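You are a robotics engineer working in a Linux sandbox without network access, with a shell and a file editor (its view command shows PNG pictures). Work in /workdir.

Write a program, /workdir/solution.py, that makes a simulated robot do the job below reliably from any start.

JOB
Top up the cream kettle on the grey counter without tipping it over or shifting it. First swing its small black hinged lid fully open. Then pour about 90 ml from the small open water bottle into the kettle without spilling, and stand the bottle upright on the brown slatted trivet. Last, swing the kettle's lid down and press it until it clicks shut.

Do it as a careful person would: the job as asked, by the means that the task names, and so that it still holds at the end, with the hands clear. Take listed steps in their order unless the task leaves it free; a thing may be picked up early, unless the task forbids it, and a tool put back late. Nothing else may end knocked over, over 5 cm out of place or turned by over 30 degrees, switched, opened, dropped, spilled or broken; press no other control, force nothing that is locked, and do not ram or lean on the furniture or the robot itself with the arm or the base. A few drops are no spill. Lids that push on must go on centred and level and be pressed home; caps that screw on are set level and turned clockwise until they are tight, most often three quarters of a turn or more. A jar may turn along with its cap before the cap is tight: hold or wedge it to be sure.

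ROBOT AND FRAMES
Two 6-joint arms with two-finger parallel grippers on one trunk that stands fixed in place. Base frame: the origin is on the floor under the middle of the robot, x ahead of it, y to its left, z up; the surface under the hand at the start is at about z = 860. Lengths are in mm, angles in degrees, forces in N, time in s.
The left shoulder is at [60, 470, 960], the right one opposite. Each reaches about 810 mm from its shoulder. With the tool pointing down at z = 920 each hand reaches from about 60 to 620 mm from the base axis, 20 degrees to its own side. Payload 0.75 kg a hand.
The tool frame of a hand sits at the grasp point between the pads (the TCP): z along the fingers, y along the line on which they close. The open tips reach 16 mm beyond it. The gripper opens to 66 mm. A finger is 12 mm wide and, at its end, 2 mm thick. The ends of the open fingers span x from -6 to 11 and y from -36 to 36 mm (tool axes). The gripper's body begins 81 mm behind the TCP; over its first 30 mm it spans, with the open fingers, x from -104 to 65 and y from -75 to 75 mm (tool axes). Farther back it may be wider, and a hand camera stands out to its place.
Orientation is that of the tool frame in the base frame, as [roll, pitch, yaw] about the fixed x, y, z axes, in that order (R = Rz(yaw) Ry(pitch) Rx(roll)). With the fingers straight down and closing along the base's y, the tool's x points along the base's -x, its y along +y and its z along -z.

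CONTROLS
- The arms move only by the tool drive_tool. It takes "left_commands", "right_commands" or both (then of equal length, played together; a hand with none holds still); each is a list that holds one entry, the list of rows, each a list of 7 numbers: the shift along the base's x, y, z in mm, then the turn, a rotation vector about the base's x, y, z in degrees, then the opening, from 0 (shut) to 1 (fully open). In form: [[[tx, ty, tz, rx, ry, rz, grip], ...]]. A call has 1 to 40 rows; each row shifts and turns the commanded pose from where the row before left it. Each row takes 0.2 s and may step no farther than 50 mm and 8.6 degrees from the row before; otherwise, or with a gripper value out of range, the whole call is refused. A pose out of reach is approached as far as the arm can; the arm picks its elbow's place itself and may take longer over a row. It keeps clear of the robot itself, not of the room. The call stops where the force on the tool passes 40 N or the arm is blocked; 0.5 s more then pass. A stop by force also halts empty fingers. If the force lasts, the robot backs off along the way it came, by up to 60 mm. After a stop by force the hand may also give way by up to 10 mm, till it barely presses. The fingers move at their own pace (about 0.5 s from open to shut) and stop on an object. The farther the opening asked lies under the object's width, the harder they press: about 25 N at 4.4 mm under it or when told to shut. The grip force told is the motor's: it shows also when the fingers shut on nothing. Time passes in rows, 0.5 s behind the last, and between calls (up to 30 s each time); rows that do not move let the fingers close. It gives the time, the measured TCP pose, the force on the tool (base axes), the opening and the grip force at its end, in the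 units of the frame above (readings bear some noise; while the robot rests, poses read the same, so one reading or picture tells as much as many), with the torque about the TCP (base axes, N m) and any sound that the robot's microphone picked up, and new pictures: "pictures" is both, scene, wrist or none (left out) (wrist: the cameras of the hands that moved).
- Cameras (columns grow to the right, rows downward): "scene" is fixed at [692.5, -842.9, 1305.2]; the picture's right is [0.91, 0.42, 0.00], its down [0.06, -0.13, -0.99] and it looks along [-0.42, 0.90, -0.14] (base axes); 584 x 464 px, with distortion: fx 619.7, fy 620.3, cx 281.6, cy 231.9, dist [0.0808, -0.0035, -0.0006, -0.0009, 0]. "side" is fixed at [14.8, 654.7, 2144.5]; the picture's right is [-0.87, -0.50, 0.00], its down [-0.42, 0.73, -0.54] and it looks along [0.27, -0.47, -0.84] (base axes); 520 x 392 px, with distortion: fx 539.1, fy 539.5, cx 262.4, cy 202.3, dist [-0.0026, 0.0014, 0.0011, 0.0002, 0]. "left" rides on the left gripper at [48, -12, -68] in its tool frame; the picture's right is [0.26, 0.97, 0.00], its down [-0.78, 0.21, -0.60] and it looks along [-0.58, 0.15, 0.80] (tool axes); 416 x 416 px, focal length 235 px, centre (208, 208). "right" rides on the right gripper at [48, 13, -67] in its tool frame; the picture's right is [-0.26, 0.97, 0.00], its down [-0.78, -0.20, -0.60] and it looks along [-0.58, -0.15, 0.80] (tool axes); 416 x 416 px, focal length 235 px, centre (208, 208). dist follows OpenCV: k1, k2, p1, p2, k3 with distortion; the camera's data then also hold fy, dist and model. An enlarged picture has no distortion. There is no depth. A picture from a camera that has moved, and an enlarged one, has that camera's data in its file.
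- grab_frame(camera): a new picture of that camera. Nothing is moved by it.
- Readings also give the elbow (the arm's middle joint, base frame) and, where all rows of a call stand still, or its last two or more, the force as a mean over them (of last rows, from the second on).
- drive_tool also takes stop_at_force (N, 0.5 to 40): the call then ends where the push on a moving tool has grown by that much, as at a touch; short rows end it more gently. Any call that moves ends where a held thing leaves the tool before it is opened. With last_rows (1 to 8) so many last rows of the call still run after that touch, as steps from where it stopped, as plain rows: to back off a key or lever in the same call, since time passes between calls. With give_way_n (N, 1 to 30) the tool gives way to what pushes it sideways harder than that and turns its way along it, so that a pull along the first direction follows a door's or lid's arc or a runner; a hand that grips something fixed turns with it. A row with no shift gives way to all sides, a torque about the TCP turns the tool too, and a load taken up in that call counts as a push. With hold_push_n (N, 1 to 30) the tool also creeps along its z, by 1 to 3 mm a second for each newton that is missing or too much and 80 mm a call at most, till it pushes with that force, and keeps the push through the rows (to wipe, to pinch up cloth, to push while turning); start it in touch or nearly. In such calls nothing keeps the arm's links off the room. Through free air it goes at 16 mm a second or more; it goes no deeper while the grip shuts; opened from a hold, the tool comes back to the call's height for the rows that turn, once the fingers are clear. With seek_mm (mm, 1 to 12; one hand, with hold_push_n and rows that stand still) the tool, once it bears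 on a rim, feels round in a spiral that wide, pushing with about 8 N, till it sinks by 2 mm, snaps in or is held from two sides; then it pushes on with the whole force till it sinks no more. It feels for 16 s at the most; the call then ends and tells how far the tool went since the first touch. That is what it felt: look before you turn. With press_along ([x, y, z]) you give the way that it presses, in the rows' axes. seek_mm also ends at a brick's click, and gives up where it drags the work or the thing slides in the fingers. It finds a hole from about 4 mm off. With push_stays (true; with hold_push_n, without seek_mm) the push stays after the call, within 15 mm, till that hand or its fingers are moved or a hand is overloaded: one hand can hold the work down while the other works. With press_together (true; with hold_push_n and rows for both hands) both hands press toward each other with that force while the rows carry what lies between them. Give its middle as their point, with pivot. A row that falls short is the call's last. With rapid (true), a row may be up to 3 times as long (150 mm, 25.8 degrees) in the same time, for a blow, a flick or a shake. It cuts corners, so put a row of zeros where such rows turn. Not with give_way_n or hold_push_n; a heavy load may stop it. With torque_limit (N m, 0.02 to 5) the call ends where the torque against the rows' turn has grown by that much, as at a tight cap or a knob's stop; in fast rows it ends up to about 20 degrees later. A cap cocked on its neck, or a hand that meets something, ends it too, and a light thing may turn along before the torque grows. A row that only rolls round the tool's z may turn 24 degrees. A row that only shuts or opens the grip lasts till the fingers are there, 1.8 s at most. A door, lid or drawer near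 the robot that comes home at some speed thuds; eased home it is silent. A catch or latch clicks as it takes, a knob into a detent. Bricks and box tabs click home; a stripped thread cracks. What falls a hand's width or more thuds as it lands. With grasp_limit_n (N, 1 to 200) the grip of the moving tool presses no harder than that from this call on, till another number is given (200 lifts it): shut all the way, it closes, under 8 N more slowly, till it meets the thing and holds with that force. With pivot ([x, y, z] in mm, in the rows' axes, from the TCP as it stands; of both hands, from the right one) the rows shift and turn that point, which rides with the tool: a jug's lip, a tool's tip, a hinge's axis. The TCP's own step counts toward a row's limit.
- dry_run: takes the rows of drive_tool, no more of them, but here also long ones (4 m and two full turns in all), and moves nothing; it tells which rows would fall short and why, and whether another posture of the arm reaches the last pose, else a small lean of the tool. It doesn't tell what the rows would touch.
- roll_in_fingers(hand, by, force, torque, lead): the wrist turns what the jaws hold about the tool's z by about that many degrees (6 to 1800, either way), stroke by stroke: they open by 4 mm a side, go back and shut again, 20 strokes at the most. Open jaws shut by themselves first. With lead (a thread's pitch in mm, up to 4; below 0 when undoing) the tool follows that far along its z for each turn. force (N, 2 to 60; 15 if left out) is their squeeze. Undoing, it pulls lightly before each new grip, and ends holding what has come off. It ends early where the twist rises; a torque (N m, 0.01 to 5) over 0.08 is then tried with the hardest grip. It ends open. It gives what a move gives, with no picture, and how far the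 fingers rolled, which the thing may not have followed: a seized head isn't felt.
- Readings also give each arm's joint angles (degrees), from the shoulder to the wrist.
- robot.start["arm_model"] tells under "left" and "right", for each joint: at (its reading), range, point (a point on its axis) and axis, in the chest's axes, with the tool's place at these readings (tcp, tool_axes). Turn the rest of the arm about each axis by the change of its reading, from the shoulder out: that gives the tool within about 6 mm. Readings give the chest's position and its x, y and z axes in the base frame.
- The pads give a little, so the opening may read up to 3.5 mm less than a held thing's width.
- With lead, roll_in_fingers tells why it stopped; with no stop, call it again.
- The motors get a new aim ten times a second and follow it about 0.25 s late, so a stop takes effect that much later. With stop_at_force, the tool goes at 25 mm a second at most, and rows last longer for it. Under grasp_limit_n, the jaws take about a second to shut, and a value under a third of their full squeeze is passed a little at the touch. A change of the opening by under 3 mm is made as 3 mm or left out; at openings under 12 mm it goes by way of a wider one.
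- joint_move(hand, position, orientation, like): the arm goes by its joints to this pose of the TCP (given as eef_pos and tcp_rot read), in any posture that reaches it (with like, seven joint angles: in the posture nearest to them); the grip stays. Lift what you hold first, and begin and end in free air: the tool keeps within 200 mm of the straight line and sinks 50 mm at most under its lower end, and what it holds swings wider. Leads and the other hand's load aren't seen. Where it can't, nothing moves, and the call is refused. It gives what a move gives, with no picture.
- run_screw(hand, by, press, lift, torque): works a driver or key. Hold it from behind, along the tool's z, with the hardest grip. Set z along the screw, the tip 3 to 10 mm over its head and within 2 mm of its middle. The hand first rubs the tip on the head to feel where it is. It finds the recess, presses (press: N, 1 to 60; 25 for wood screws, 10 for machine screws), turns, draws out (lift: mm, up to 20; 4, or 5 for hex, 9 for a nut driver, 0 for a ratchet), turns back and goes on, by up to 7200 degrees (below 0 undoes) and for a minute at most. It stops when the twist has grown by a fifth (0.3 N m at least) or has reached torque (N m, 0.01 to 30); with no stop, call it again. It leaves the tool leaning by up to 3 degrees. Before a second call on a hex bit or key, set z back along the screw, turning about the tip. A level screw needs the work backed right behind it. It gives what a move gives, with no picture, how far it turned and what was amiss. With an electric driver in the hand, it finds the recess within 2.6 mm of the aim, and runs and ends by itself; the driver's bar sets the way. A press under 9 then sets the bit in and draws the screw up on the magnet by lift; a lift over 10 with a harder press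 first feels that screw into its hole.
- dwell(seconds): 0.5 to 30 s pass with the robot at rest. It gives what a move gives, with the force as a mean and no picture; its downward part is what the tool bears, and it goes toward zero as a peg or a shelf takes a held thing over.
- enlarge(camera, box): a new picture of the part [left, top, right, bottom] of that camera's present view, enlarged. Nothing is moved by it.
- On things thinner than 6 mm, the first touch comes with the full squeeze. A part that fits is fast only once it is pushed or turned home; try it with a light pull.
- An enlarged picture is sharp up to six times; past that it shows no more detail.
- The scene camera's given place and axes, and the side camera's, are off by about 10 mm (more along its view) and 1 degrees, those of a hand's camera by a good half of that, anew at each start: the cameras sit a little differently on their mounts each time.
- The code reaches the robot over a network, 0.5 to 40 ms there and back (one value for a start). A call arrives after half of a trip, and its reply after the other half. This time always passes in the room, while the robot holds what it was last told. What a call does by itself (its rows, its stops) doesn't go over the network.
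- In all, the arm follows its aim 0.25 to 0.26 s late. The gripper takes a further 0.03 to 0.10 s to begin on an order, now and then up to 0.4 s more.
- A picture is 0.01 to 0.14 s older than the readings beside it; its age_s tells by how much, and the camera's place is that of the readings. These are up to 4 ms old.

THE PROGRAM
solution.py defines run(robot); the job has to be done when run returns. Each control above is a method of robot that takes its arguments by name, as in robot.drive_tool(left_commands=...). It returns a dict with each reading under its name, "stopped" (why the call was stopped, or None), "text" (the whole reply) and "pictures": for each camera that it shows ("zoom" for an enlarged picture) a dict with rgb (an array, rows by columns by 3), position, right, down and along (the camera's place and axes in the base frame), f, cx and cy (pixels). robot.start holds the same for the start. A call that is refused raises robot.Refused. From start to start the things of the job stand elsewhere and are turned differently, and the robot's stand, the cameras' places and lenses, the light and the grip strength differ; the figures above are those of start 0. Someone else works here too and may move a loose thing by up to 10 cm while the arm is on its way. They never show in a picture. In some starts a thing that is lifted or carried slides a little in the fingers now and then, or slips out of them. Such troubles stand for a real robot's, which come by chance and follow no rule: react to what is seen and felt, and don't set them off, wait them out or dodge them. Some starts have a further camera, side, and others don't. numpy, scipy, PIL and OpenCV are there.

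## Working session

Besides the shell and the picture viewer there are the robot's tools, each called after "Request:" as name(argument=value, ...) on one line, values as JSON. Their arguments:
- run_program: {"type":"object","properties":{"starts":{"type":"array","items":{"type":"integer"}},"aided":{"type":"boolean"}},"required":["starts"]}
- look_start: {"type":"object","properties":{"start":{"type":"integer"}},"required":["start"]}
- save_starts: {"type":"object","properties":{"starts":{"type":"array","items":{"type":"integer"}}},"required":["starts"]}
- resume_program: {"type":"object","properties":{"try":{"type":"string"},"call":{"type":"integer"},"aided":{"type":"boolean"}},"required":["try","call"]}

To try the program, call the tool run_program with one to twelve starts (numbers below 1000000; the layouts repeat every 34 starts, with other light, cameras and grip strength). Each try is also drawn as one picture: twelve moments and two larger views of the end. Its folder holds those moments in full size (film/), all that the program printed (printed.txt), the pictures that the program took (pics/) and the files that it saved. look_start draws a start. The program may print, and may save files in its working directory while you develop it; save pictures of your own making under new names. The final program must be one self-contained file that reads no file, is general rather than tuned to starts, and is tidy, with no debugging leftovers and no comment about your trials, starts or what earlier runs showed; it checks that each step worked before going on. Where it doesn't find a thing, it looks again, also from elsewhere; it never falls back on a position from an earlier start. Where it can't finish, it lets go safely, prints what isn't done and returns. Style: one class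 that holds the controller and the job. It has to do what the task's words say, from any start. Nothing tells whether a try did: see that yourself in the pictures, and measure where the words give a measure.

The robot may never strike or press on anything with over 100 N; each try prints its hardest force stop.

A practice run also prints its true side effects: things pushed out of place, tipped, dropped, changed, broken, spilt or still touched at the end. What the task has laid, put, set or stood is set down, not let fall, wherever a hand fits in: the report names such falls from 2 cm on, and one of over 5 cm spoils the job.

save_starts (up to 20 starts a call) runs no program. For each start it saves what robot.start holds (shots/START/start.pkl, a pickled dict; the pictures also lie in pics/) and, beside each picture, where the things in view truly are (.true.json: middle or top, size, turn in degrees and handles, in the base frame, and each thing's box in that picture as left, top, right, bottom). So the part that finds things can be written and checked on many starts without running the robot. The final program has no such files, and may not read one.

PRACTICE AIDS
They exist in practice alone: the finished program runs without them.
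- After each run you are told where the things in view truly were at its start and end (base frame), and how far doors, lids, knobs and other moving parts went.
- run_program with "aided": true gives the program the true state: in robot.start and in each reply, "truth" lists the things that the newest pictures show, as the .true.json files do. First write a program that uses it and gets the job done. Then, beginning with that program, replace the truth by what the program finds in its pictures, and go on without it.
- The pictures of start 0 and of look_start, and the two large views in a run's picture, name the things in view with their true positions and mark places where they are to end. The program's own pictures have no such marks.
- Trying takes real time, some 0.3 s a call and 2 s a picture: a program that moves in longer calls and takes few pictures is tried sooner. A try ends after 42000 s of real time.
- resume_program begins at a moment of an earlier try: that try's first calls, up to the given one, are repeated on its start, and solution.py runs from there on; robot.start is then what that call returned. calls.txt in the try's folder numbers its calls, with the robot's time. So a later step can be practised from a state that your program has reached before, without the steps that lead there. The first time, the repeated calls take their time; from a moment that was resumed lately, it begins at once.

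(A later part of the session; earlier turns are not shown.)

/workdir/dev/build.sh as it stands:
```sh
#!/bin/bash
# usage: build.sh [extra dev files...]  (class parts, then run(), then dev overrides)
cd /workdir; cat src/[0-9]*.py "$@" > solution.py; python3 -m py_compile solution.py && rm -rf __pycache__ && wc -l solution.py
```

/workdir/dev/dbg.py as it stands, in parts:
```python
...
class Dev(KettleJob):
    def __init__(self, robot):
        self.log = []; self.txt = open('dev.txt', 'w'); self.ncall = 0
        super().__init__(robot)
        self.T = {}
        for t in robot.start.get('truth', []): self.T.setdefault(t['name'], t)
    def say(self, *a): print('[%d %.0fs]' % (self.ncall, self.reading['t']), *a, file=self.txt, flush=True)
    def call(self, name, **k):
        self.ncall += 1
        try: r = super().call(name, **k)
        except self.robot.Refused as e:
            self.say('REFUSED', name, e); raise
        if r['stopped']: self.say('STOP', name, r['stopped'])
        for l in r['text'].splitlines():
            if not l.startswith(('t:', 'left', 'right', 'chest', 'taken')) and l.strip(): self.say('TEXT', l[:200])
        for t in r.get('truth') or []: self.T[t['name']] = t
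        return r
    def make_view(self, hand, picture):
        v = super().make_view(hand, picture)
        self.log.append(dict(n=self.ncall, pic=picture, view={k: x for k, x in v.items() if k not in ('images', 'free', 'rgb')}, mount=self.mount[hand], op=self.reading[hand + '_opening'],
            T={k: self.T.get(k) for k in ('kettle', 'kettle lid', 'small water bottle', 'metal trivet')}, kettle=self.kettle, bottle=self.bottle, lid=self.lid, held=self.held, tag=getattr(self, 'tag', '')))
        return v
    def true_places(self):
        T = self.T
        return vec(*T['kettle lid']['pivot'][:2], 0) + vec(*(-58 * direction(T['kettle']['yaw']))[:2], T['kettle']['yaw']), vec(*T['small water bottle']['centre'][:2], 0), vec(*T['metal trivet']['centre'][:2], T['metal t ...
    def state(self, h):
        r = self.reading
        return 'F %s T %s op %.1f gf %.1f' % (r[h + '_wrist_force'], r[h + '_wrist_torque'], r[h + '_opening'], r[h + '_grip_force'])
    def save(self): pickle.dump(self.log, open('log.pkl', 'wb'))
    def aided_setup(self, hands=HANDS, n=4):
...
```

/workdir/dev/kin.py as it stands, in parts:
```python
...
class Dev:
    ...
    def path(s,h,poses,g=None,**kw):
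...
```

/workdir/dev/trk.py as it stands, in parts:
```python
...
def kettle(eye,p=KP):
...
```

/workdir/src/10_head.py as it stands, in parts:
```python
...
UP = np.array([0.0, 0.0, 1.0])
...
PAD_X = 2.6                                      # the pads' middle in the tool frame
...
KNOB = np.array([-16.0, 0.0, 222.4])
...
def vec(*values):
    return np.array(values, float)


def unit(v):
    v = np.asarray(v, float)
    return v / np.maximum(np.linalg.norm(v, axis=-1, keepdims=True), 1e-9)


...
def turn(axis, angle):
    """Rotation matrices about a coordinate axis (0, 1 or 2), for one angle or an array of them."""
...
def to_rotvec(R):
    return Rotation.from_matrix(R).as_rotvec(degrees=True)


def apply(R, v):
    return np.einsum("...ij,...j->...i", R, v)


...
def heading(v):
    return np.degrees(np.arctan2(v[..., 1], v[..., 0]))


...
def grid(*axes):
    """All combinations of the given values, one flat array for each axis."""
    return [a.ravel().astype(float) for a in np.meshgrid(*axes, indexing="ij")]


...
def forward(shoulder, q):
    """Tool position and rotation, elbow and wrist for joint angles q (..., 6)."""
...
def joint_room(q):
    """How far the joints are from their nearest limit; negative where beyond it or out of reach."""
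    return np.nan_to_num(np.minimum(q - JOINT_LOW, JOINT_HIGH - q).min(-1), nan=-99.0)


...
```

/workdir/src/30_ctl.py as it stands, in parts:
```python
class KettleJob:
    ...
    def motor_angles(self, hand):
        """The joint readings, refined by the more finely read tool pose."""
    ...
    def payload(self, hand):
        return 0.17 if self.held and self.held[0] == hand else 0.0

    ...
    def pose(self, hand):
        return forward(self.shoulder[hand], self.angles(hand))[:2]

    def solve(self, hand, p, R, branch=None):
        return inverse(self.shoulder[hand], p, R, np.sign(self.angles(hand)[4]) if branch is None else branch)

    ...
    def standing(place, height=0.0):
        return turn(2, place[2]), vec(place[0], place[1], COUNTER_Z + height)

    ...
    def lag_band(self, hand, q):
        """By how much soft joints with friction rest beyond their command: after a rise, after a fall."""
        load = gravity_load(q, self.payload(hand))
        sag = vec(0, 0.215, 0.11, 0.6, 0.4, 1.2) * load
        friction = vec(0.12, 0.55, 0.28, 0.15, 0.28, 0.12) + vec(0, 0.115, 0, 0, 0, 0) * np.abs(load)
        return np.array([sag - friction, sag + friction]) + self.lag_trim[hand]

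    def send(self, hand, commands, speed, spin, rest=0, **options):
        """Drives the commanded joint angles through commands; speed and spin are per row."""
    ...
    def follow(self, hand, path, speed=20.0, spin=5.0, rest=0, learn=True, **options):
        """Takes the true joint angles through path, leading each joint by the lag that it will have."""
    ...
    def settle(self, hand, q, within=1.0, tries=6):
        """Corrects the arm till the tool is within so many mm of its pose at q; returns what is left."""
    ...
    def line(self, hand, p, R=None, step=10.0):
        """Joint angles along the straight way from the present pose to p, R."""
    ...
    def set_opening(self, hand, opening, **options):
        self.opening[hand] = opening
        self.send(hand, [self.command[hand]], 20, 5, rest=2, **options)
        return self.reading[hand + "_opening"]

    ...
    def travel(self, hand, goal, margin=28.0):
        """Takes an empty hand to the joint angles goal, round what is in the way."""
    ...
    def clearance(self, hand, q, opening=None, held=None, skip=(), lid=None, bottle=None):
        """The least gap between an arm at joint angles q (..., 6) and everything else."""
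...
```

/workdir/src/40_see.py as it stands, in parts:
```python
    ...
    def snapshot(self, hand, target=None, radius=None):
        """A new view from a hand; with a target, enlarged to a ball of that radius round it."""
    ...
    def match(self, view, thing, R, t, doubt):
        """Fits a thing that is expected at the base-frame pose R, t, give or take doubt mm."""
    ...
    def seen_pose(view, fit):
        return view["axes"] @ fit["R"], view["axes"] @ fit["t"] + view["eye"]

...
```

```bash
cd /workdir; cat > dev/x1.py <<'EOF'
def jac(d, h):
    q = d.motor_angles(h); P, R = forward(d.shoulder[h], q + np.vstack([np.zeros(6), .01 * np.eye(6)]))[:2]
    return np.c_[(P[1:] - P[0]) / 1000, np.radians(to_rotvec(R[1:] @ R[0].T))] / math.radians(.01)
def torques(d, h): return jac(d, h) @ np.r_[d.reading[h + '_wrist_force'], d.reading[h + '_wrist_torque']]
def run(robot):
    d = Dev(robot)
    try:
        d.aided_setup(('right',), 4); h = 'right'
        Rk, tk = d.standing(d.kettle); knob = Rk @ KNOB + tk
        lean, az, roll, br = grid(np.arange(0, 51, 5), np.arange(0, 360, 30), np.arange(0, 360, 15), (1, -1))
        R = Rk @ turn(2, az) @ turn(1, lean) @ turn(2, roll - az) @ turn(1, 180.)
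        P = knob - apply(R, vec(PAD_X, 0, 9))
        q = d.solve(h, P, R, br); ok = (joint_room(q) > 3) & (joint_room(d.solve(h, P - 45 * R[..., 2], R, br)) > 3) & (joint_room(d.solve(h, P + 30 * UP, R, br)) > 3)
        cl = np.full(len(q), -99.); cl[ok] = d.clearance(h, q[ok], opening=23, skip=('knob',))
        i = np.argmax(np.minimum(cl, 4) - 20 * np.abs(R[:, 2, 1]) - 0.02 * np.abs(lean) - 100 * ~ok + 2 * np.abs(np.cos(np.radians(roll)))); d.say('plan', lean[i], az[i], roll[i], br[i], cl[i])
        R0 = R[i]; pre = d.solve(h, P[i] - 45 * R0[:, 2], R0, br[i]); d.say(d.travel(h, pre), d.settle(h, pre))
        v = d.snapshot(h); f = d.match(v, 'kettle', Rk, tk, 10); delta = 0
        if f:
            Rs, ts = d.seen_pose(v, f); delta = Rs @ KNOB + ts - knob; d.say('near', f['quality'], f['support'], delta)
        d.set_opening(h, 45); path = d.line(h, P[i] + delta, R0); d.follow(h, path, speed=8); d.say('at knob', d.settle(h, path[-1]), d.state(h))
        d.set_opening(h, 0); d.say(d.state(h))
        def truth():
            d.snapshot(h); return (d.T['kettle lid']['now'], d.T['kettle']['centre'], d.T['kettle']['tilt'], d.T['kettle']['yaw'])
        p0, R0 = d.pose(h); q0 = d.motor_angles(h); c0 = d.command[h].copy(); bias = np.zeros(3)
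        for k in range(1, 16):
            qq = d.solve(h, p0 + 2.5 * k * UP + bias, R0); d.send(h, [c0 + qq - d.solve(h, p0, R0)], 20, 5)
            moved = d.pose(h)[0] - p0; t = truth()
            d.say(k, moved @ Rk, bias @ Rk, torques(d, h), d.command[h] - d.motor_angles(h), t)
            bias[:2] -= 0.8 * moved[:2]
            if t[0] > 2 or moved[2] > 9: break
        d.set_opening(h, 45); d.call('dwell', seconds=5); d.say('end', truth())
    finally: d.save()
EOF
dev/build.sh dev/dbg.py dev/x1.py
```

```text
946 solution.py
```

Request:
run_program(starts=[13,3,0], aided=true)

```text
start 13: the program ran to its end; ended at 31 s after 30 calls; force stops 0; side effects: none; picture: runs/011_start13/film.png
truly, at the start (base frame, mm): kettle lid middle [395.0, -136.0, 1059.0], turned to -0.0 degrees (shut 0.0, open 82.0); small water bottle middle [459.0, 32.0, 964.0], turned 1.0 degrees; kettle middle [369.0, -147.0, 958.0], turned -156.0 degrees; metal trivet middle [399.0, 201.0, 864.0], turned 37.0 degrees; paper cup middle [360.0, 550.0, 890.0], turned 0.0 degrees; bottle cap middle [500.0, 685.0, 1159.0], turned -10.0 degrees; plastic beaker middle [500.0, 685.0, 1145.0], turned 5.0 degrees; tall water bottle middle [500.0, 685.0, 1006.0], turned -10.0 degrees; coffee cup middle [526.0, -610.0, 888.0], turned -110.0 degrees; left hot plate heat dial middle [603.0, -435.0, 903.0], turned to 210.0 degrees (shut 210.0, open 0.0); bottle cap middle [535.0, 800.0, 1174.0], turned -40.0 degrees; coffee pot middle [489.0, -772.0, 918.0], turned -110.0 degrees; bottle cap middle [550.0, 280.0, 867.0], turned 0.0 degrees; grey-capped bottle middle [535.0, 800.0, 1014.0], turned -40.0 degrees; right hot plate heat dial middle [603.0, -665.0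, 903.0], turned to 210.0 degrees (shut 210.0, open 0.0)
truly, at the end (base frame, mm): kettle lid middle [395.0, -136.0, 1062.0], turned to 2.8 degrees (shut 0.0, open 82.0); small water bottle middle [459.0, 32.0, 964.0], turned 1.0 degrees; kettle middle [369.0, -147.0, 958.0], turned -156.0 degrees; metal trivet middle [399.0, 201.0, 864.0], turned 37.0 degrees; kettle switch middle [308.0, -68.0, 882.0], turned to 0.0 degrees (shut 0.0, open 14.0); paper cup middle [360.0, 550.0, 890.0], turned 0.0 degrees; bottle cap middle [500.0, 685.0, 1159.0], turned -10.0 degrees; plastic beaker middle [500.0, 685.0, 1145.0], turned 5.0 degrees; tall water bottle middle [500.0, 685.0, 1006.0], turned -10.0 degrees; bottle cap middle [535.0, 800.0, 1174.0], turned -40.0 degrees; tea tin lid middle [775.0, 0.0, 979.0], turned -90.0 degrees; left hot plate heat dial middle [603.0, -435.0, 903.0], turned to 210.0 degrees (shut 210.0, open 0.0); bottle cap middle [550.0, 280.0, 867.0], turned 0.0 degrees; tea tin middle [775.0, 0.0, 921.0], turned -90.0 degrees; kettle base middle [766.0, -196.0, 871.0], turned 60.0 degrees; grey-capped bottle middle [535.0, 800.0, 1014.0], turned -40.0 degrees
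truly, parts that move: kettle lid turns from 0 (shut) to 82 (open) degrees: -0 at the start, -0 to 3.1 on the way, 2.8 at the end; left hot plate heat dial turns from 210 (shut) to 0 (open) degrees: 210 at the start, 210 to 210 on the way, 210 at the end; right hot plate heat dial turns from 210 (shut) to 0 (open) degrees: 210 at the start, 210 to 210 on the way, 210 at the end; kettle switch turns from 0 (shut) to 14 (open) degrees: -0 at the start, -0 to -0 on the way, 0 at the end

start 3: the program ran to its end; ended at 41 s after 49 calls; force stops 5, the hardest at 40 N; side effects: none; picture: runs/011_start3/film.png
truly, at the start (base frame, mm): kettle lid middle [620.0, -317.0, 1059.0], turned to -0.0 degrees (shut 0.0, open 82.0); small water bottle middle [530.0, -128.0, 964.0], turned 148.0 degrees; kettle middle [592.0, -316.0, 958.0], turned 178.0 degrees; metal trivet middle [418.0, 187.0, 864.0], turned 40.0 degrees; paper cup middle [460.0, 450.0, 890.0], turned 0.0 degrees; bottle cap middle [600.0, 585.0, 1159.0], turned -10.0 degrees; plastic beaker middle [600.0, 585.0, 1145.0], turned 5.0 degrees; tall water bottle middle [600.0, 585.0, 1006.0], turned -10.0 degrees; washing machine power button middle [359.0, 472.0, 760.0], slid to -0.0 (shut 0.0, open 2.0); washing machine start button middle [359.0, 367.0, 760.0], slid to -0.0 (shut 0.0, open 2.0); washing machine program dial middle [351.0, 627.0, 776.0], turned to -0.0 degrees (shut 0.0, open 315.0); grey-capped bottle middle [635.0, 700.0, 1014.0], turned -40.0 degrees
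truly, at the end (base frame, mm): kettle lid middle [620.0, -318.0, 1062.0], turned to 2.8 degrees (shut 0.0, open 82.0); small water bottle middle [530.0, -128.0, 964.0], turned 148.0 degrees; kettle middle [592.0, -316.0, 958.0], turned 178.0 degrees; metal trivet middle [418.0, 187.0, 864.0], turned 40.0 degrees; kettle switch middle [572.0, -219.0, 882.0], turned to 0.0 degrees (shut 0.0, open 14.0); left hot plate heat dial middle [703.0, -535.0, 903.0], turned to 210.0 degrees (shut 210.0, open 0.0); paper cup middle [460.0, 450.0, 890.0], turned 0.0 degrees; bottle cap middle [600.0, 585.0, 1159.0], turned -10.0 degrees; plastic beaker middle [600.0, 585.0, 1145.0], turned 5.0 degrees; kettle base middle [866.0, -296.0, 871.0], turned 60.0 degrees; tea tin lid middle [875.0, -100.0, 979.0], turned -90.0 degrees; tall water bottle middle [600.0, 585.0, 1006.0], turned -10.0 degrees; tea tin middle [875.0, -100.0, 921.0], turned -90.0 degrees; washing machine power button middle [359.0, 472.0, 760.0], slid to -0.0 (shut 0.0, open 2.0); washing machine start button middle [359.0, 367.0, 760.0], slid to -0.0 (shut 0.0, open 2.0); washing machine program dial middle [351.0, 627.0, 776.0], turned to -0.0 degrees (shut 0.0, open 315.0)
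truly, parts that move: kettle lid turns from 0 (shut) to 82 (open) degrees: -0 at the start, -0 to 2.8 on the way, 2.8 at the end; washing machine power button slides from 0 (shut) to 2 (open) mm: -0 at the start, -0 to -0 on the way, -0 at the end; washing machine start button slides from 0 (shut) to 2 (open) mm: -0 at the start, -0 to -0 on the way, -0 at the end; washing machine program dial turns from 0 (shut) to 315 (open) degrees: -0 at the start, -0 to -0 on the way, -0 at the end; kettle switch turns from 0 (shut) to 14 (open) degrees: -0 at the start, -0 to -0 on the way, 0 at the end; left hot plate heat dial turns from 210 (shut) to 0 (open) degrees: 210 at the start, 210 to 210 on the way, 210 at the end

start 0: the program ran to its end; ended at 31 s after 32 calls; force stops 2, the hardest at 40 N; side effects: none; picture: runs/011_start0/film.png
truly, at the start (base frame, mm): kettle lid middle [423.0, -88.0, 1059.0], turned to -0.0 degrees (shut 0.0, open 82.0); small water bottle middle [582.0, 151.0, 964.0], turned 112.0 degrees; kettle middle [443.0, -68.0, 958.0], turned 46.0 degrees; metal trivet middle [405.0, 226.0, 864.0], turned -137.0 degrees; paper cup middle [360.0, 650.0, 890.0], turned 0.0 degrees; coffee cup middle [526.0, -510.0, 888.0], turned -110.0 degrees; coffee pot middle [489.0, -672.0, 918.0], turned -110.0 degrees; bottle cap middle [500.0, 785.0, 1159.0], turned -10.0 degrees; plastic beaker middle [500.0, 785.0, 1145.0], turned 5.0 degrees; bottle cap middle [550.0, 380.0, 867.0], turned 0.0 degrees; right hot plate heat dial middle [603.0, -565.0, 903.0], turned to 210.0 degrees (shut 210.0, open 0.0); tall water bottle middle [500.0, 785.0, 1006.0], turned -10.0 degrees; left hot plate heat dial middle [603.0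, -335.0, 903.0], turned to 210.0 degrees (shut 210.0, open 0.0)
truly, at the end (base frame, mm): kettle lid middle [405.0, -107.0, 1059.0], turned to -0.0 degrees (shut 0.0, open 82.0); small water bottle middle [582.0, 151.0, 964.0], turned 112.0 degrees; kettle middle [425.0, -87.0, 958.0], turned 46.0 degrees; metal trivet middle [405.0, 226.0, 864.0], turned -137.0 degrees; kettle switch middle [512.0, -136.0, 882.0], turned to 0.0 degrees (shut 0.0, open 14.0); paper cup middle [360.0, 650.0, 890.0], turned 0.0 degrees; left hot plate heat dial middle [603.0, -335.0, 903.0], turned to 210.0 degrees (shut 210.0, open 0.0); bottle cap middle [500.0, 785.0, 1159.0], turned -10.0 degrees; plastic beaker middle [500.0, 785.0, 1145.0], turned 5.0 degrees; bottle cap middle [550.0, 380.0, 867.0], turned 0.0 degrees; tall water bottle middle [500.0, 785.0, 1006.0], turned -10.0 degrees; kettle base middle [766.0, -96.0, 871.0], turned 60.0 degrees; tea tin lid middle [775.0, 100.0, 979.0], turned -90.0 degrees
truly, parts that move: kettle lid turns from 0 (shut) to 82 (open) degrees: -0 at the start, -0 to 0.1 on the way, -0 at the end; right hot plate heat dial turns from 210 (shut) to 0 (open) degrees: 210 at the start, 210 to 210 on the way, 210 at the end; left hot plate heat dial turns from 210 (shut) to 0 (open) degrees: 210 at the start, 210 to 210 on the way, 210 at the end; kettle switch turns from 0 (shut) to 14 (open) degrees: -0 at the start, -0 to -0 on the way, 0 at the end
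```

```bash
cd /workdir; for s in 13 3 0; do sed -n '/plan/,$p' runs/011_start$s/dev.txt; done
```

```text
[9 8s] plan 10.0 0.0 0.0 1.0 5.658156050584751
[16 15s] True 0.9968861703112019
[17 15s] near 0.5372906923294067 44.057838439941406 [-1.11 -0.44  2.79]
[22 21s] at knob 0.5925763032205089 F [1.4, 0.6, -2.3] T [0.02, 0.07, 0.02] op 45.0 gf 0.0
[23 22s] F [5.4, 6.1, 2.6] T [-0.27, -0.09, 0.0] op 22.7 gf 33.0
[25 23s] 1 [0.8  0.07 0.85] [0. 0. 0.] [-0.53  6.8   8.51 -0.05  4.15 -0.01] [ 0.18 -1.21 -1.27  0.02  0.42  0.1 ] (0.1, [369.0, -147.0, 958.0], 0, -156.0)
[27 24s] 2 [ 1.28 -0.16  4.14] [-0.64 -0.06  0.  ] [-0.39  3.05  5.16  0.12  3.08 -0.01] [ 0.09 -1.01 -1.42  0.09  0.35  0.03] (3.1, [369.0, -147.0, 958.0], 0, -156.0)
[30 31s] end (2.8, [369.0, -147.0, 958.0], 0, -156.0)
[8 7s] plan 30.0 0.0 0.0 1.0 5.250897462062625
[16 15s] True 1.2837245385673173
[17 15s] near 0.6263357996940613 39.45915603637695 [-1.92  1.6   1.28]
[25 23s] at knob 3.698379525636843 F [-26.7, -9.8, -14.3] T [0.18, -0.32, 0.12] op 45.1 gf 0.1
[26 24s] F [-7.8, -2.6, -0.2] T [0.04, 0.27, 0.03] op 22.4 gf 25.2
[28 25s] 1 [-0.07 -0.06  0.12] [0. 0. 0.] [-1.07  4.    7.12  0.16  5.61 -0.  ] [-0.28 -0.52 -0.92  0.29  0.15 -0.15] (0.0, [592.0, -316.0, 958.0], 0, 178.0)
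[30 26s] 2 [-0.06 -0.08  0.12] [0.06 0.04 0.  ] [ 0.17  1.38  3.12  0.13  2.83 -0.02] [-0.26 -0.55 -1.31  0.23  0.35 -0.19] (0.1, [592.0, -316.0, 958.0], 0, 178.0)
[32 27s] 3 [-0.05 -0.09  0.21] [0.11 0.11 0.  ] [-1.5   5.46  9.02  0.12  7.08  0.01] [-0.24 -0.6  -1.62  0.13  0.46 -0.26] (0.1, [592.0, -316.0, 958.0], 0, 178.0)
[33 28s] STOP drive_tool stopped in row 1 (right hand): the force on the tool passed its limit at 40 N (the readings are from after the stop); the commanded pose is now the measured one
[33 28s] TEXT stops so far: 1, the hardest at 40 N
[33 28s] TEXT stopped in row 1 (right hand): the force on the tool passed its limit at 40 N (the readings are from after the stop); the commanded pose is now the measured one
[34 28s] 4 [-0.08 -0.04  0.24] [0.15 0.18 0.  ] [ 0.35 -1.35 -1.82 -0.08 -1.34 -0.  ] [-0.01 -1.58 -0.51 -0.06  0.06 -0.  ] (0.0, [592.0, -316.0, 958.0], 0, 178.0)
[35 29s] TEXT stops so far: 1, the hardest at 40 N
[36 29s] 5 [-0.27 -0.13  0.26] [0.22 0.21 0.  ] [-0.48  1.42  3.91  0.05  3.91  0.03] [-0.14 -1.3  -1.08 -0.18 -0.23 -0.15] (0.1, [592.0, -316.0, 958.0], 0, 178.0)
[37 30s] STOP drive_tool stopped in row 1 (right hand): the force on the tool passed its limit at 40 N (the readings are from after the stop); the commanded pose is now the measured one
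[37 30s] TEXT stops so far: 2, the hardest at 40 N
[37 30s] TEXT stopped in row 1 (right hand): the force on the tool passed its limit at 40 N (the readings are from after the stop); the commanded pose is now the measured one
[38 30s] 6 [-0.14 -0.06  0.23] [0.44 0.32 0.  ] [-0.56  0.26  0.6  -0.26  0.48 -0.01] [-0.01 -1.59 -0.51 -0.06  0.06 -0.  ] (0.0, [592.0, -316.0, 958.0], 0, 178.0)
[39 31s] STOP drive_tool stopped in row 1 (right hand): the force on the tool passed its limit at 40 N (the readings are from after the stop); the commanded pose is now the measured one
[39 31s] TEXT stops so far: 3, the hardest at 40 N
[39 31s] TEXT stopped in row 1 (right hand): the force on the tool passed its limit at 40 N (the readings are from after the stop); the commanded pose is now the measured one
[40 31s] 7 [-0.61  0.07  0.15] [0.55 0.36 0.  ] [ 0.9  -3.89 -5.34 -0.15 -3.98 -0.04] [-0.01 -1.59 -0.51 -0.05  0.07 -0.  ] (0.0, [592.0, -316.0, 958.0], 0, 178.0)
[41 32s] TEXT stops so far: 3, the hardest at 40 N
[42 32s] 8 [-0.44 -0.12  0.59] [1.04 0.3  0.  ] [0.08 0.68 0.2  0.29 0.02 0.04] [-0.05 -1.4  -2.17 -0.35  0.41 -0.11] (0.3, [592.0, -316.0, 958.0], 0, 178.0)
[43 33s] STOP drive_tool stopped in row 1 (right hand): the force on the tool passed its limit at 40 N (the readings are from after the stop); the commanded pose is now the measured one
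[43 33s] TEXT stops so far: 4, the hardest at 40 N
[43 33s] TEXT stopped in row 1 (right hand): the force on the tool passed its limit at 40 N (the readings are from after the stop); the commanded pose is now the measured one
[44 33s] 9 [-0.35  0.18  1.1 ] [1.39 0.4  0.  ] [-0.09 -0.05  0.18 -0.21  0.15 -0.01] [-0.01 -1.6  -0.51 -0.05  0.07 -0.  ] (0.6, [592.0, -316.0, 958.0], 0, 178.0)
[45 34s] STOP drive_tool stopped in row 1 (right hand): the force on the tool passed its limit at 40 N (the readings are from after the stop); the commanded pose is now the measured one
[45 34s] TEXT stops so far: 5, the hardest at 40 N
[45 34s] TEXT stopped in row 1 (right hand): the force on the tool passed its limit at 40 N (the readings are from after the stop); the commanded pose is now the measured one
[46 34s] 10 [0.16 0.03 3.88] [1.67 0.26 0.  ] [ 0.67 -2.94 -3.12 -0.12 -2.01 -0.08] [-0.01 -1.6  -0.51 -0.05  0.07 -0.  ] (2.8, [592.0, -316.0, 958.0], 0, 178.0)
[47 36s] TEXT stops so far: 5, the hardest at 40 N
[48 41s] TEXT stops so far: 5, the hardest at 40 N
[49 41s] end (2.8, [592.0, -316.0, 958.0], 0, 178.0)
[8 8s] plan 10.0 180.0 0.0 1.0 6.073147794029467
[11 11s] True 0.5988616678582661
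[12 11s] near 0.7244898080825806 71.0 [-0.46 -0.55 -1.86]
[20 19s] at knob 0.7624619828728754 F [15.8, 18.7, 7.9] T [0.24, -0.33, -0.08] op 45.1 gf 0.2
[21 20s] F [14.0, 16.2, 5.8] T [-0.31, 0.12, -0.07] op 23.0 gf 25.4
[23 21s] 1 [-0.26  0.01  0.22] [0. 0. 0.] [-0.1   5.63  3.31 -0.01 -0.2   0.  ] [-0.26 -2.59 -0.63  0.09  0.7  -0.16] (0.0, [443.0, -68.0, 958.0], 0, 46.0)
[25 22s] 2 [-3.18 -0.    0.43] [ 0.21 -0.01  0.  ] [0.55 8.78 7.95 0.21 2.93 0.03] [-0.27 -2.28 -1.52  0.11  0.47 -0.15] (0.1, [440.0, -71.0, 958.0], 0, 46.0)
[26 23s] STOP drive_tool stopped in row 1 (right hand): the force on the tool passed its limit at 40 N (the readings are from after the stop); the commanded pose is now the measured one
[26 23s] TEXT stops so far: 1, the hardest at 40 N
[26 23s] TEXT stopped in row 1 (right hand): the force on the tool passed its limit at 40 N (the readings are from after the stop); the commanded pose is now the measured one
[27 23s] 3 [-4.99 -0.27  7.36] [ 2.75 -0.01  0.  ] [-0.44 -6.58 -7.72 -0.18 -4.09 -0.03] [ 0.   -1.52 -0.12 -0.01 -0.2   0.  ] (-0.0, [431.0, -81.0, 961.0], 5, 46.0)
[28 24s] STOP drive_tool stopped in row 1 (right hand): the force on the tool passed its limit at 40 N (the readings are from after the stop); the commanded pose is now the measured one
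[28 24s] TEXT stops so far: 2, the hardest at 40 N
[28 24s] TEXT stopped in row 1 (right hand): the force on the tool passed its limit at 40 N (the readings are from after the stop); the commanded pose is now the measured one
[29 24s] 4 [ 1.09 -0.93  9.04] [6.74 0.21 0.  ] [ 0.   -6.55 -7.89 -0.01 -4.74 -0.04] [ 0.   -1.56 -0.11 -0.01 -0.2   0.  ] (-0.0, [433.0, -79.0, 962.0], 7, 46.0)
[30 25s] TEXT stops so far: 2, the hardest at 40 N
[31 31s] TEXT stops so far: 2, the hardest at 40 N
[32 31s] end (-0.0, [425.0, -87.0, 958.0], 0, 46.0)
```

```bash
cd /workdir; python3 - <<'EOF'
s=open('dev/dbg.py').read()
s=s.replace("self.log = []; ","self.log = []; self.trace = []; ")
s=s.replace("""            if not l.startswith(('t:', 'left', 'right', 'chest', 'taken')) and l.strip()""","""            if not l.startswith(('t:', 'left', 'right', 'chest', 'taken', 'stop')) and l.strip()""")
s=s.replace("""    def make_view(self, hand, picture):""","""    def send(self, hand, commands, *a, **k):
        r = super().send(hand, commands, *a, **k)
        self.trace.append(dict(n=self.ncall, hand=hand, cmd=self.command[hand].copy(), q=self.motor_angles(hand), F=self.reading[hand + '_wrist_force'], T=self.reading[hand + '_wrist_torque'], tag=getattr(self, 'tag', ''), stopped=r, payload=self.payload(hand)))
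        return r
    def make_view(self, hand, picture):""")
s=s.replace("pickle.dump(self.log, open('log.pkl', 'wb'))","pickle.dump(self.log, open('log.pkl', 'wb')); pickle.dump(self.trace, open('trace.pkl', 'wb'))")
open('dev/dbg.py','w').write(s)
EOF
cat > dev/x2.py <<'EOF'
def run(robot):
    d = Dev(robot)
    try:
        d.kettle, d.bottle, d.trivet = d.true_places(); h = 'right'; d.set_opening(h, 0)
        for n, (p, lean) in enumerate((((400, -330, 1082), 50), ((560, -330, 1150), 45), ((400, -300, 960), 20))):
            p = vec(*p); R = turn(2, heading(p - d.shoulder[h])) @ turn(1, 180. - lean)
            q = d.solve(h, p, R, 1); d.say(q, d.travel(h, q, 10)); d.tag = 'free%d' % n; c0 = d.command[h].copy()
            for j in range(6):
                for s in (.5, 1, 1.5, 2, 2.5, 3, 2.5, 2, 1.5, 1, .5, 0) if j in (1, 2) else (.3, .6, .9, .6, .3, 0):
                    d.send(h, [c0 + s * np.eye(6)[j] * (-1 if j == 1 else 1)], 20, 5)
        for n, lean in enumerate((20, 50)):
            p = vec(420, -300, 915); R = turn(2, heading(p - d.shoulder[h])) @ turn(1, 180. - lean); d.tag = ''
            d.follow(h, d.line(h, p, R)); d.follow(h, d.line(h, p - 25 * UP, R)); d.tag = 'press%d' % n; c0 = d.command[h].copy(); p0, R0 = forward(d.shoulder[h], c0)[:2]
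            for k in range(1, 22):
                if d.send(h, [d.solve(h, p0 - 2.5 * k * UP, R0)], 20, 5) or d.reading[h + '_wrist_force'][2] > 16: break
            c0 = d.command[h].copy(); d.tag = 'wiggle%d' % n
            for j in (0, 3, 4, 5):
                for s in (.4, .8, .4, 0, -.4, -.8, -.4, 0): d.send(h, [c0 + s * np.eye(6)[j]], 20, 5)
            d.tag = ''; d.follow(h, d.line(h, p + 20 * UP, R))
    finally: d.save()
EOF
dev/build.sh dev/dbg.py dev/x2.py
```

```text
938 solution.py
```

Request:
run_program(starts=[8], aided=true)

```text
start 8: the program crashed; ended at 145 s after 191 calls; force stops 0; side effects: none; picture: runs/012_start8/film.png
truly, at the start (base frame, mm): kettle lid middle [479.0, -9.0, 1059.0], turned to -0.0 degrees (shut 0.0, open 82.0); small water bottle middle [502.0, 226.0, 964.0], turned -179.0 degrees; kettle middle [488.0, 18.0, 958.0], turned 73.0 degrees; metal trivet middle [350.0, 419.0, 864.0], turned 146.0 degrees; paper cup middle [410.0, 700.0, 890.0], turned 0.0 degrees; coffee pot middle [539.0, -622.0, 918.0], turned -110.0 degrees; coffee cup middle [576.0, -460.0, 888.0], turned -110.0 degrees; wide glazed door handle middle [445.0, -818.0, 994.0], turned to -0.0 degrees (shut 0.0, open 35.0); bottle cap middle [600.0, 430.0, 867.0], turned 0.0 degrees; right hot plate heat dial middle [653.0, -515.0, 903.0], turned to 210.0 degrees (shut 210.0, open 0.0); bottle cap middle [550.0, 835.0, 1159.0], turned -10.0 degrees; plastic beaker middle [550.0, 835.0, 1145.0], turned 5.0 degrees
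truly, at the end (base frame, mm): kettle lid middle [479.0, -9.0, 1059.0], turned to -0.0 degrees (shut 0.0, open 82.0); small water bottle middle [502.0, 226.0, 964.0], turned -179.0 degrees; kettle middle [488.0, 18.0, 958.0], turned 73.0 degrees; metal trivet middle [350.0, 419.0, 864.0], turned 146.0 degrees; coffee cup middle [576.0, -460.0, 888.0], turned -110.0 degrees; left hot plate heat dial middle [653.0, -285.0, 903.0], turned to 210.0 degrees (shut 210.0, open 0.0); right hot plate heat dial middle [653.0, -515.0, 903.0], turned to 210.0 degrees (shut 210.0, open 0.0); coffee pot middle [539.0, -622.0, 918.0], turned -110.0 degrees; kettle switch middle [588.0, 13.0, 882.0], turned to -0.0 degrees (shut 0.0, open 14.0); paper cup middle [410.0, 700.0, 890.0], turned 0.0 degrees; hot plate middle [795.0, -400.0, 902.0], turned -90.0 degrees; bottle cap middle [600.0, 430.0, 867.0], turned 0.0 degrees; bottle cap middle [550.0, 835.0, 1159.0], turned -10.0 degrees; plastic beaker middle [550.0, 835.0, 1145.0], turned 5.0 degrees
truly, parts that move: kettle lid turns from 0 (shut) to 82 (open) degrees: -0 at the start, -0 to -0 on the way, -0 at the end; wide glazed door handle turns from 0 (shut) to 35 (open) degrees: -0 at the start, -0 to -0 on the way, -0 at the end; right hot plate heat dial turns from 210 (shut) to 0 (open) degrees: 210 at the start, 210 to 210 on the way, 210 at the end; left hot plate heat dial turns from 210 (shut) to 0 (open) degrees: 210 at the start, 210 to 210 on the way, 210 at the end; counter top drawer slides from 0 (shut) to 384 (open) mm: 0 at the start, 0 to 0 on the way, 0 at the end; kettle switch turns from 0 (shut) to 14 (open) degrees: -0 at the start, -0 to -0 on the way, -0 at the end
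Traceback (most recent call last):
  File "solution.py", line 931, in run
    d.follow(h, d.line(h, p, R)); d.follow(h, d.line(h, p - 25 * UP, R)); d.tag = 'press%d' % n; c0 = d.command[h].copy(); p0, R0 = forward(d.shoulder[h], c0)[:2]
                ~~~~~~^^^^^^^^^
  File "solution.py", line 598, in line
    raise RuntimeError(f"the {hand} arm can't make a straight move that it needs")
RuntimeError: the right arm can't make a straight move that it needs
```

```bash
cd /workdir; cat runs/012_start8/dev.txt; cat > /tmp/a.py <<'EOF'
exec(open('/workdir/dev/off.py').read())
L=pickle.load(open('/workdir/runs/012_start8/trace.pkl','rb')); sh=vec(60,-470,960)
for e in L:
    if e['tag'] in('free0','press0'):
        print(e['tag'],e['cmd']-e['q'],e['F'],e['T'],forward(sh,e['q'])[0].round(1))
EOF
python3 /tmp/a.py
```

```text
[3 4s] [ 22.39 -26.84 125.37  -0.    31.47   0.  ] True
[52 40s] [15.65  3.89 79.25  0.   51.87  0.  ] True
[101 77s] [ 26.58  -4.67 117.49  -0.    47.18  -0.  ] True
free0 [ 0.13 -1.39  0.06  0.31 -0.44 -0.27] [8.2, 2.9, 2.8] [-0.09, 0.09, -0.02] [ 400.5 -328.6 1083. ]
free0 [-0.15 -1.31 -0.01  0.92 -0.39 -0.94] [9.9, 2.3, 0.7] [0.06, 0.0, 0.04] [ 399.2 -326.3 1083.1]
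free0 [ 0.12 -1.34 -0.02 -0.05 -0.42  0.07] [7.1, 3.3, 1.2] [-0.03, 0.03, -0.04] [ 398.5 -324.5 1082.8]
free0 [ 0.02 -1.34  0.   -0.58 -0.48  0.54] [8.2, 5.6, 2.1] [-0.07, -0.04, -0.01] [ 398.5 -324.8 1082.7]
free0 [-0.15 -1.32 -0.04  0.02 -0.43  0.05] [7.5, 5.1, 2.3] [-0.05, -0.01, -0.02] [ 399.2 -326.6 1082.7]
free0 [ 0.02 -1.31 -0.03 -0.57 -0.49  0.76] [7.4, 4.3, 1.0] [-0.09, -0.02, -0.02] [ 399.8 -328.5 1082.7]
free0 [ 0.03 -1.3  -0.08  0.54 -0.4  -0.43] [12.0, 2.2, -1.3] [0.21, -0.25, 0.03] [ 399.7 -330.8 1085.8]
free0 [-0.01 -1.38 -0.09  0.32 -0.41 -0.53] [6.5, 3.5, -2.3] [0.08, -0.32, 0.04] [ 398.5 -330.6 1088.3]
free0 [ 0.02 -1.44 -0.13 -0.47 -0.42  0.56] [8.9, 5.3, -0.8] [0.0, -0.23, -0.05] [ 397.  -329.8 1090.9]
free0 [ 0.01 -1.4  -0.12  0.45 -0.4  -0.32] [11.0, 2.6, 1.2] [0.08, 0.03, 0.01] [ 396.5 -331.8 1094.4]
free0 [ 0.   -1.32 -0.13  0.11 -0.43 -0.25] [9.0, 4.7, 1.2] [0.0, -0.09, 0.02] [ 394.9 -331.7 1097.9]
free0 [ 0.02 -1.44 -0.11  0.11 -0.42 -0.25] [8.1, 3.8, -2.3] [0.19, -0.2, 0.01] [ 394.1 -332.2 1100.5]
free0 [-0.02 -0.91 -0.16  0.51 -0.3  -0.55] [9.1, 1.0, 5.2] [-0.12, 0.46, 0.0] [ 394.4 -332.6 1100.6]
free0 [ 0.03 -0.39 -0.2  -0.74 -0.3   0.69] [3.3, 4.0, 5.4] [-0.25, 0.4, 0.0] [ 393.5 -330.8 1100.4]
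free0 [-0.19  0.1  -0.2   1.03 -0.2  -1.04] [1.1, -1.3, 7.4] [-0.14, 0.5, -0.01] [ 394.4 -332.4 1100.7]
free0 [-0.22  0.13 -0.2   0.43 -0.11 -0.22] [-1.6, -0.3, 5.1] [-0.04, 0.26, 0.02] [ 395.1 -330.7 1097.9]
free0 [ 0.06  0.17 -0.22 -0.77 -0.18  0.57] [-3.6, 1.0, 3.6] [-0.12, 0.13, -0.03] [ 395.8 -330.  1094.7]
free0 [ 0.04  0.08 -0.23 -0.59 -0.23  0.52] [-3.3, -0.3, 0.0] [0.1, -0.35, -0.02] [ 397.  -329.7 1090.7]
free0 [ 0.04  0.02 -0.07 -0.35 -0.17  0.46] [-0.3, 1.6, 7.1] [-0.22, 0.35, 0.02] [ 396.5 -330.4 1087.8]
free0 [ 0.07  0.03 -0.1  -0.36 -0.22  0.48] [1.9, 1.3, 6.3] [-0.13, 0.21, -0.02] [ 395.1 -331.2 1083.5]
free0 [ 0.07  0.01 -0.1  -0.36 -0.2   0.48] [1.4, 1.6, 6.6] [-0.21, 0.27, 0.01] [ 393.7 -331.7 1079.5]
free0 [ 0.07 -0.   -0.14 -0.36 -0.14  0.48] [1.0, 0.6, 5.2] [-0.22, 0.28, 0.01] [ 392.4 -332.3 1075.4]
free0 [ 0.07 -0.03 -0.03 -0.36 -0.12  0.48] [-0.5, 0.7, 6.0] [-0.25, 0.42, 0.01] [ 391.3 -332.7 1072.2]
free0 [ 0.07 -0.02 -0.22 -0.29 -0.03  0.46] [0.2, 0.8, 5.5] [-0.2, 0.2, 0.05] [ 389.5 -333.6 1067.2]
free0 [ 0.11 -0.03 -0.63 -0.58 -0.32  0.66] [-8.4, -1.7, -7.3] [0.1, -0.44, -0.04] [ 389.1 -333.5 1067. ]
free0 [ 0.11 -0.09 -0.52 -0.38 -0.4   0.55] [-9.2, -3.3, -6.2] [0.05, -0.28, -0.03] [ 390.9 -333.1 1071.1]
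free0 [ 0.13 -0.11 -0.92 -0.48 -0.19  0.74] [-7.5, -3.6, -4.1] [-0.18, 0.48, 0.0] [ 391.7 -332.7 1072.4]
free0 [ 0.15 -0.11 -0.75 -0.88 -0.23  0.95] [-10.7, -2.7, -4.5] [-0.1, 0.12, -0.02] [ 393.3 -331.4 1077.5]
free0 [-0.08 -0.09 -0.9   0.62 -0.21 -0.75] [-5.7, -5.0, -5.2] [0.01, 0.1, 0.0] [ 394.8 -332.2 1080.5]
free0 [ 0.08 -0.13 -0.71 -0.74 -0.42  0.68] [-7.3, -0.7, -5.0] [-0.1, 0.08, 0.01] [ 395.8 -330.2 1085.1]
free0 [ 0.1  -0.14 -0.65 -0.58 -0.42  0.76] [-6.8, -0.2, -3.8] [-0.11, 0.1, 0.03] [ 395.9 -330.  1085.5]
free0 [-0.1  -0.13 -0.63  0.64 -0.42 -0.65] [-5.1, -3.1, -4.8] [0.11, -0.01, -0.02] [ 396.1 -330.4 1085.7]
free0 [-0.05 -0.13 -0.6   0.25 -0.42 -0.54] [-5.9, -0.7, -5.0] [0.0, -0.15, 0.0] [ 395.8 -329.5 1085.9]
free0 [ 0.3  -0.19 -0.54 -1.09 -0.45  1.15] [-5.1, -0.3, -2.6] [-0.19, 0.26, -0.01] [ 396.2 -329.7 1086. ]
free0 [ 0.25 -0.17 -0.52 -0.16 -0.42  0.06] [-3.7, -3.7, -2.5] [-0.03, 0.2, 0.04] [ 397.  -331.4 1086.3]
free0 [ 0.17 -0.19 -0.5  -0.67 -0.41  0.76] [-5.8, -0.7, -2.2] [-0.16, 0.21, -0.03] [ 396.8 -330.6 1086.4]
free0 [ 0.19 -0.18 -0.5  -0.67 -0.01  0.85] [-2.6, -1.2, 1.5] [-0.14, 0.47, 0.02] [ 397.  -330.6 1086.7]
free0 [ 0.16 -0.18 -0.51 -0.69  0.39  0.76] [-2.9, -0.9, -2.3] [0.04, -0.39, -0.05] [ 397.1 -330.3 1086.9]
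free0 [ 0.19 -0.19 -0.5  -0.66  0.19  0.76] [-2.7, -0.8, -2.1] [0.06, -0.42, 0.01] [ 396.2 -330.9 1085.6]
free0 [ 0.17 -0.18 -0.48 -0.57 -0.21  0.67] [-6.9, -3.5, -5.6] [0.18, -0.44, 0.01] [ 396.  -331.  1085.4]
free0 [ 0.22 -0.21 -0.44 -1.06 -0.54  0.98] [-7.5, -0.8, -1.3] [-0.27, 0.47, 0.0] [ 395.9 -330.4 1085.6]
free0 [ 0.23 -0.2  -0.44 -0.93 -0.24  1.07] [-1.9, -2.0, 2.6] [-0.09, 0.51, -0.02] [ 397.3 -330.3 1087.2]
free0 [ 0.25 -0.23 -0.41 -0.36 -0.12  0.46] [-1.2, -2.6, 2.9] [-0.13, 0.53, 0.01] [ 398.  -331.2 1087.6]
free0 [ 0.13 -0.23 -0.42 -0.03 -0.08  0.38] [1.6, -2.3, 2.3] [-0.05, 0.28, 0.01] [ 398.  -331.  1087.6]
free0 [ 0.09 -0.22 -0.42 -0.68 -0.38  0.75] [-5.3, -0.1, -5.8] [0.09, -0.46, -0.04] [ 396.9 -329.9 1086.9]
free0 [ 0.09 -0.22 -0.41 -0.47 -0.39  0.56] [-2.6, -2.9, 2.1] [-0.09, 0.49, 0.02] [ 397.1 -330.3 1086.9]
free0 [ 0.02 -0.22 -0.41  0.04 -0.33 -0.03] [-1.3, -2.8, 1.5] [-0.11, 0.47, 0.01] [ 397.4 -330.7 1087.1]
free0 [-0.01 -0.24 -0.4   0.23 -0.32 -0.44] [-1.5, -2.7, 0.9] [-0.1, 0.45, 0.01] [ 397.5 -330.8 1087.1]
press0 [ 0.29  0.01 -0.16 -0.49 -0.08  0.69] [1.5, -0.4, 6.9] [-0.12, 0.46, -0.01] [ 420.4 -300.3  886.5]
press0 [ 0.27 -0.   -0.11 -0.47 -0.1   0.63] [0.9, -1.5, 5.9] [-0.13, 0.45, -0.03] [ 420.6 -300.1  884.2]
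press0 [ 0.26 -0.02 -0.21 -0.46  0.07  0.62] [1.3, -0.7, 7.4] [-0.13, 0.44, -0.03] [ 420.5 -300.1  881.2]
press0 [ 0.23  0.16 -0.2  -0.47 -0.09  0.62] [2.9, -1.1, 6.2] [-0.13, 0.47, -0.04] [ 420.2 -300.   879.8]
press0 [ 0.24  0.23 -0.17 -0.47 -0.22  0.62] [1.9, 1.0, 6.8] [-0.18, 0.42, -0.04] [ 420.2 -300.1  877.8]
press0 [ 0.23  0.43 -0.1  -0.39 -0.4   0.59] [-1.6, -3.9, 12.1] [-0.13, 0.29, -0.03] [ 420.3 -300.1  876.8]
press0 [ 0.21  0.74  0.04 -0.38 -0.82  0.62] [-4.3, -4.0, 16.8] [-0.19, 0.57, -0.06] [ 420.3 -300.   876.8]
```

```bash
cd /workdir; cat > dev/x1.py <<'EOF'
COMP = vec(1.33, 0.215, 0.25, 5.7, 1.55, 5.7)
def jac(d, h):
    q = d.motor_angles(h); P, R = forward(d.shoulder[h], q + np.vstack([np.zeros(6), .01 * np.eye(6)]))[:2]
    return np.c_[(P[1:] - P[0]) / 1000, np.radians(to_rotvec(R[1:] @ R[0].T))] / math.radians(.01)
def run(robot):
    d = Dev(robot)
    try:
        d.aided_setup(('right',), 4); h = 'right'
        Rk, tk = d.standing(d.kettle); knob = Rk @ KNOB + tk
        lean, az, roll, br = grid(np.arange(30, 61, 5), heading(knob - d.shoulder[h]) + np.arange(-20, 21, 10), (0, 180), (1, -1))
        R = turn(2, az) @ turn(1, 180. - lean) @ turn(2, roll)
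        P = knob - apply(R, vec(PAD_X, 0, 9))
        q = d.solve(h, P, R, br); ok = (joint_room(q) > 3) & (joint_room(d.solve(h, P - 45 * R[..., 2], R, br)) > 3) & (joint_room(d.solve(h, P + 30 * UP, R, br)) > 3)
        cl = np.full(len(q), -99.); cl[ok] = d.clearance(h, q[ok], opening=23, skip=('knob',))
        i = np.argmax(np.minimum(cl, 4) - 0.1 * np.abs(lean - 50) - 100 * ~ok - 0.02 * np.abs(q[:, 3])); d.say('plan', lean[i], az[i] - d.kettle[2], roll[i], br[i], cl[i], q[i])
        R0 = R[i]; pre = d.solve(h, P[i] - 45 * R0[:, 2], R0, br[i]); d.say(d.travel(h, pre), d.settle(h, pre, 2))
        v = d.snapshot(h); f = d.match(v, 'kettle', Rk, tk, 10); delta = 0
        if f:
            Rs, ts = d.seen_pose(v, f); delta = Rs @ KNOB + ts - knob; d.say('near', f['quality'], f['support'], delta)
        d.set_opening(h, 45); path = d.line(h, P[i] + delta - UP, R0); d.follow(h, path, speed=8); d.settle(h, path[-1], 1.5)
        d.follow(h, d.solve(h, P[i] + delta, R0)); d.say('at knob', (d.pose(h)[0] - P[i] - delta) @ Rk, d.state(h))
        d.set_opening(h, 0); d.say(d.state(h))
        def truth():
            d.snapshot(h); return (d.T['kettle lid']['now'], (np.array(d.T['kettle']['centre']) - K0) @ Rk, d.T['kettle']['tilt'], d.T['kettle']['yaw'])
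        K0 = np.array(d.T['kettle']['centre'])
        p0, R0 = d.pose(h); q0 = d.motor_angles(h); J = jac(d, h); u = Rk @ unit(vec(-.1, 0, 1)); rate = d.solve(h, p0 + u, R0) - d.solve(h, p0, R0)
        band = d.lag_band(h, q0); lag = np.where(rate > 0, band[0], band[1]); lag = np.where(np.abs(rate) > 0.02, lag, q0 - d.command[h]); bias = np.zeros(3); d.tag = 'pull'
        for k in range(0, 24):
            strain = COMP * vec(1, 1.5, 1, 1, 1, 1) * (J[:, :3] @ (k * u))
            d.send(h, [q0 - lag + strain + d.solve(h, p0 + bias, R0) - d.solve(h, p0, R0)], 20, 5)
            moved = d.pose(h)[0] - p0; t = truth()
            d.say(k, moved @ Rk, bias @ Rk, d.reading[h + '_wrist_force'] @ Rk, t)
            bias[:2] -= 0.6 * moved[:2]
            if t[0] > 2 or moved[2] > 7: break
        d.tag = ''
        if t[0] < 2: d.follow(h, d.solve(h, p0, R0))
        d.set_opening(h, 45); d.say('end', truth())
    finally: d.save()
EOF
dev/build.sh dev/dbg.py dev/x1.py
```

```text
956 solution.py
```

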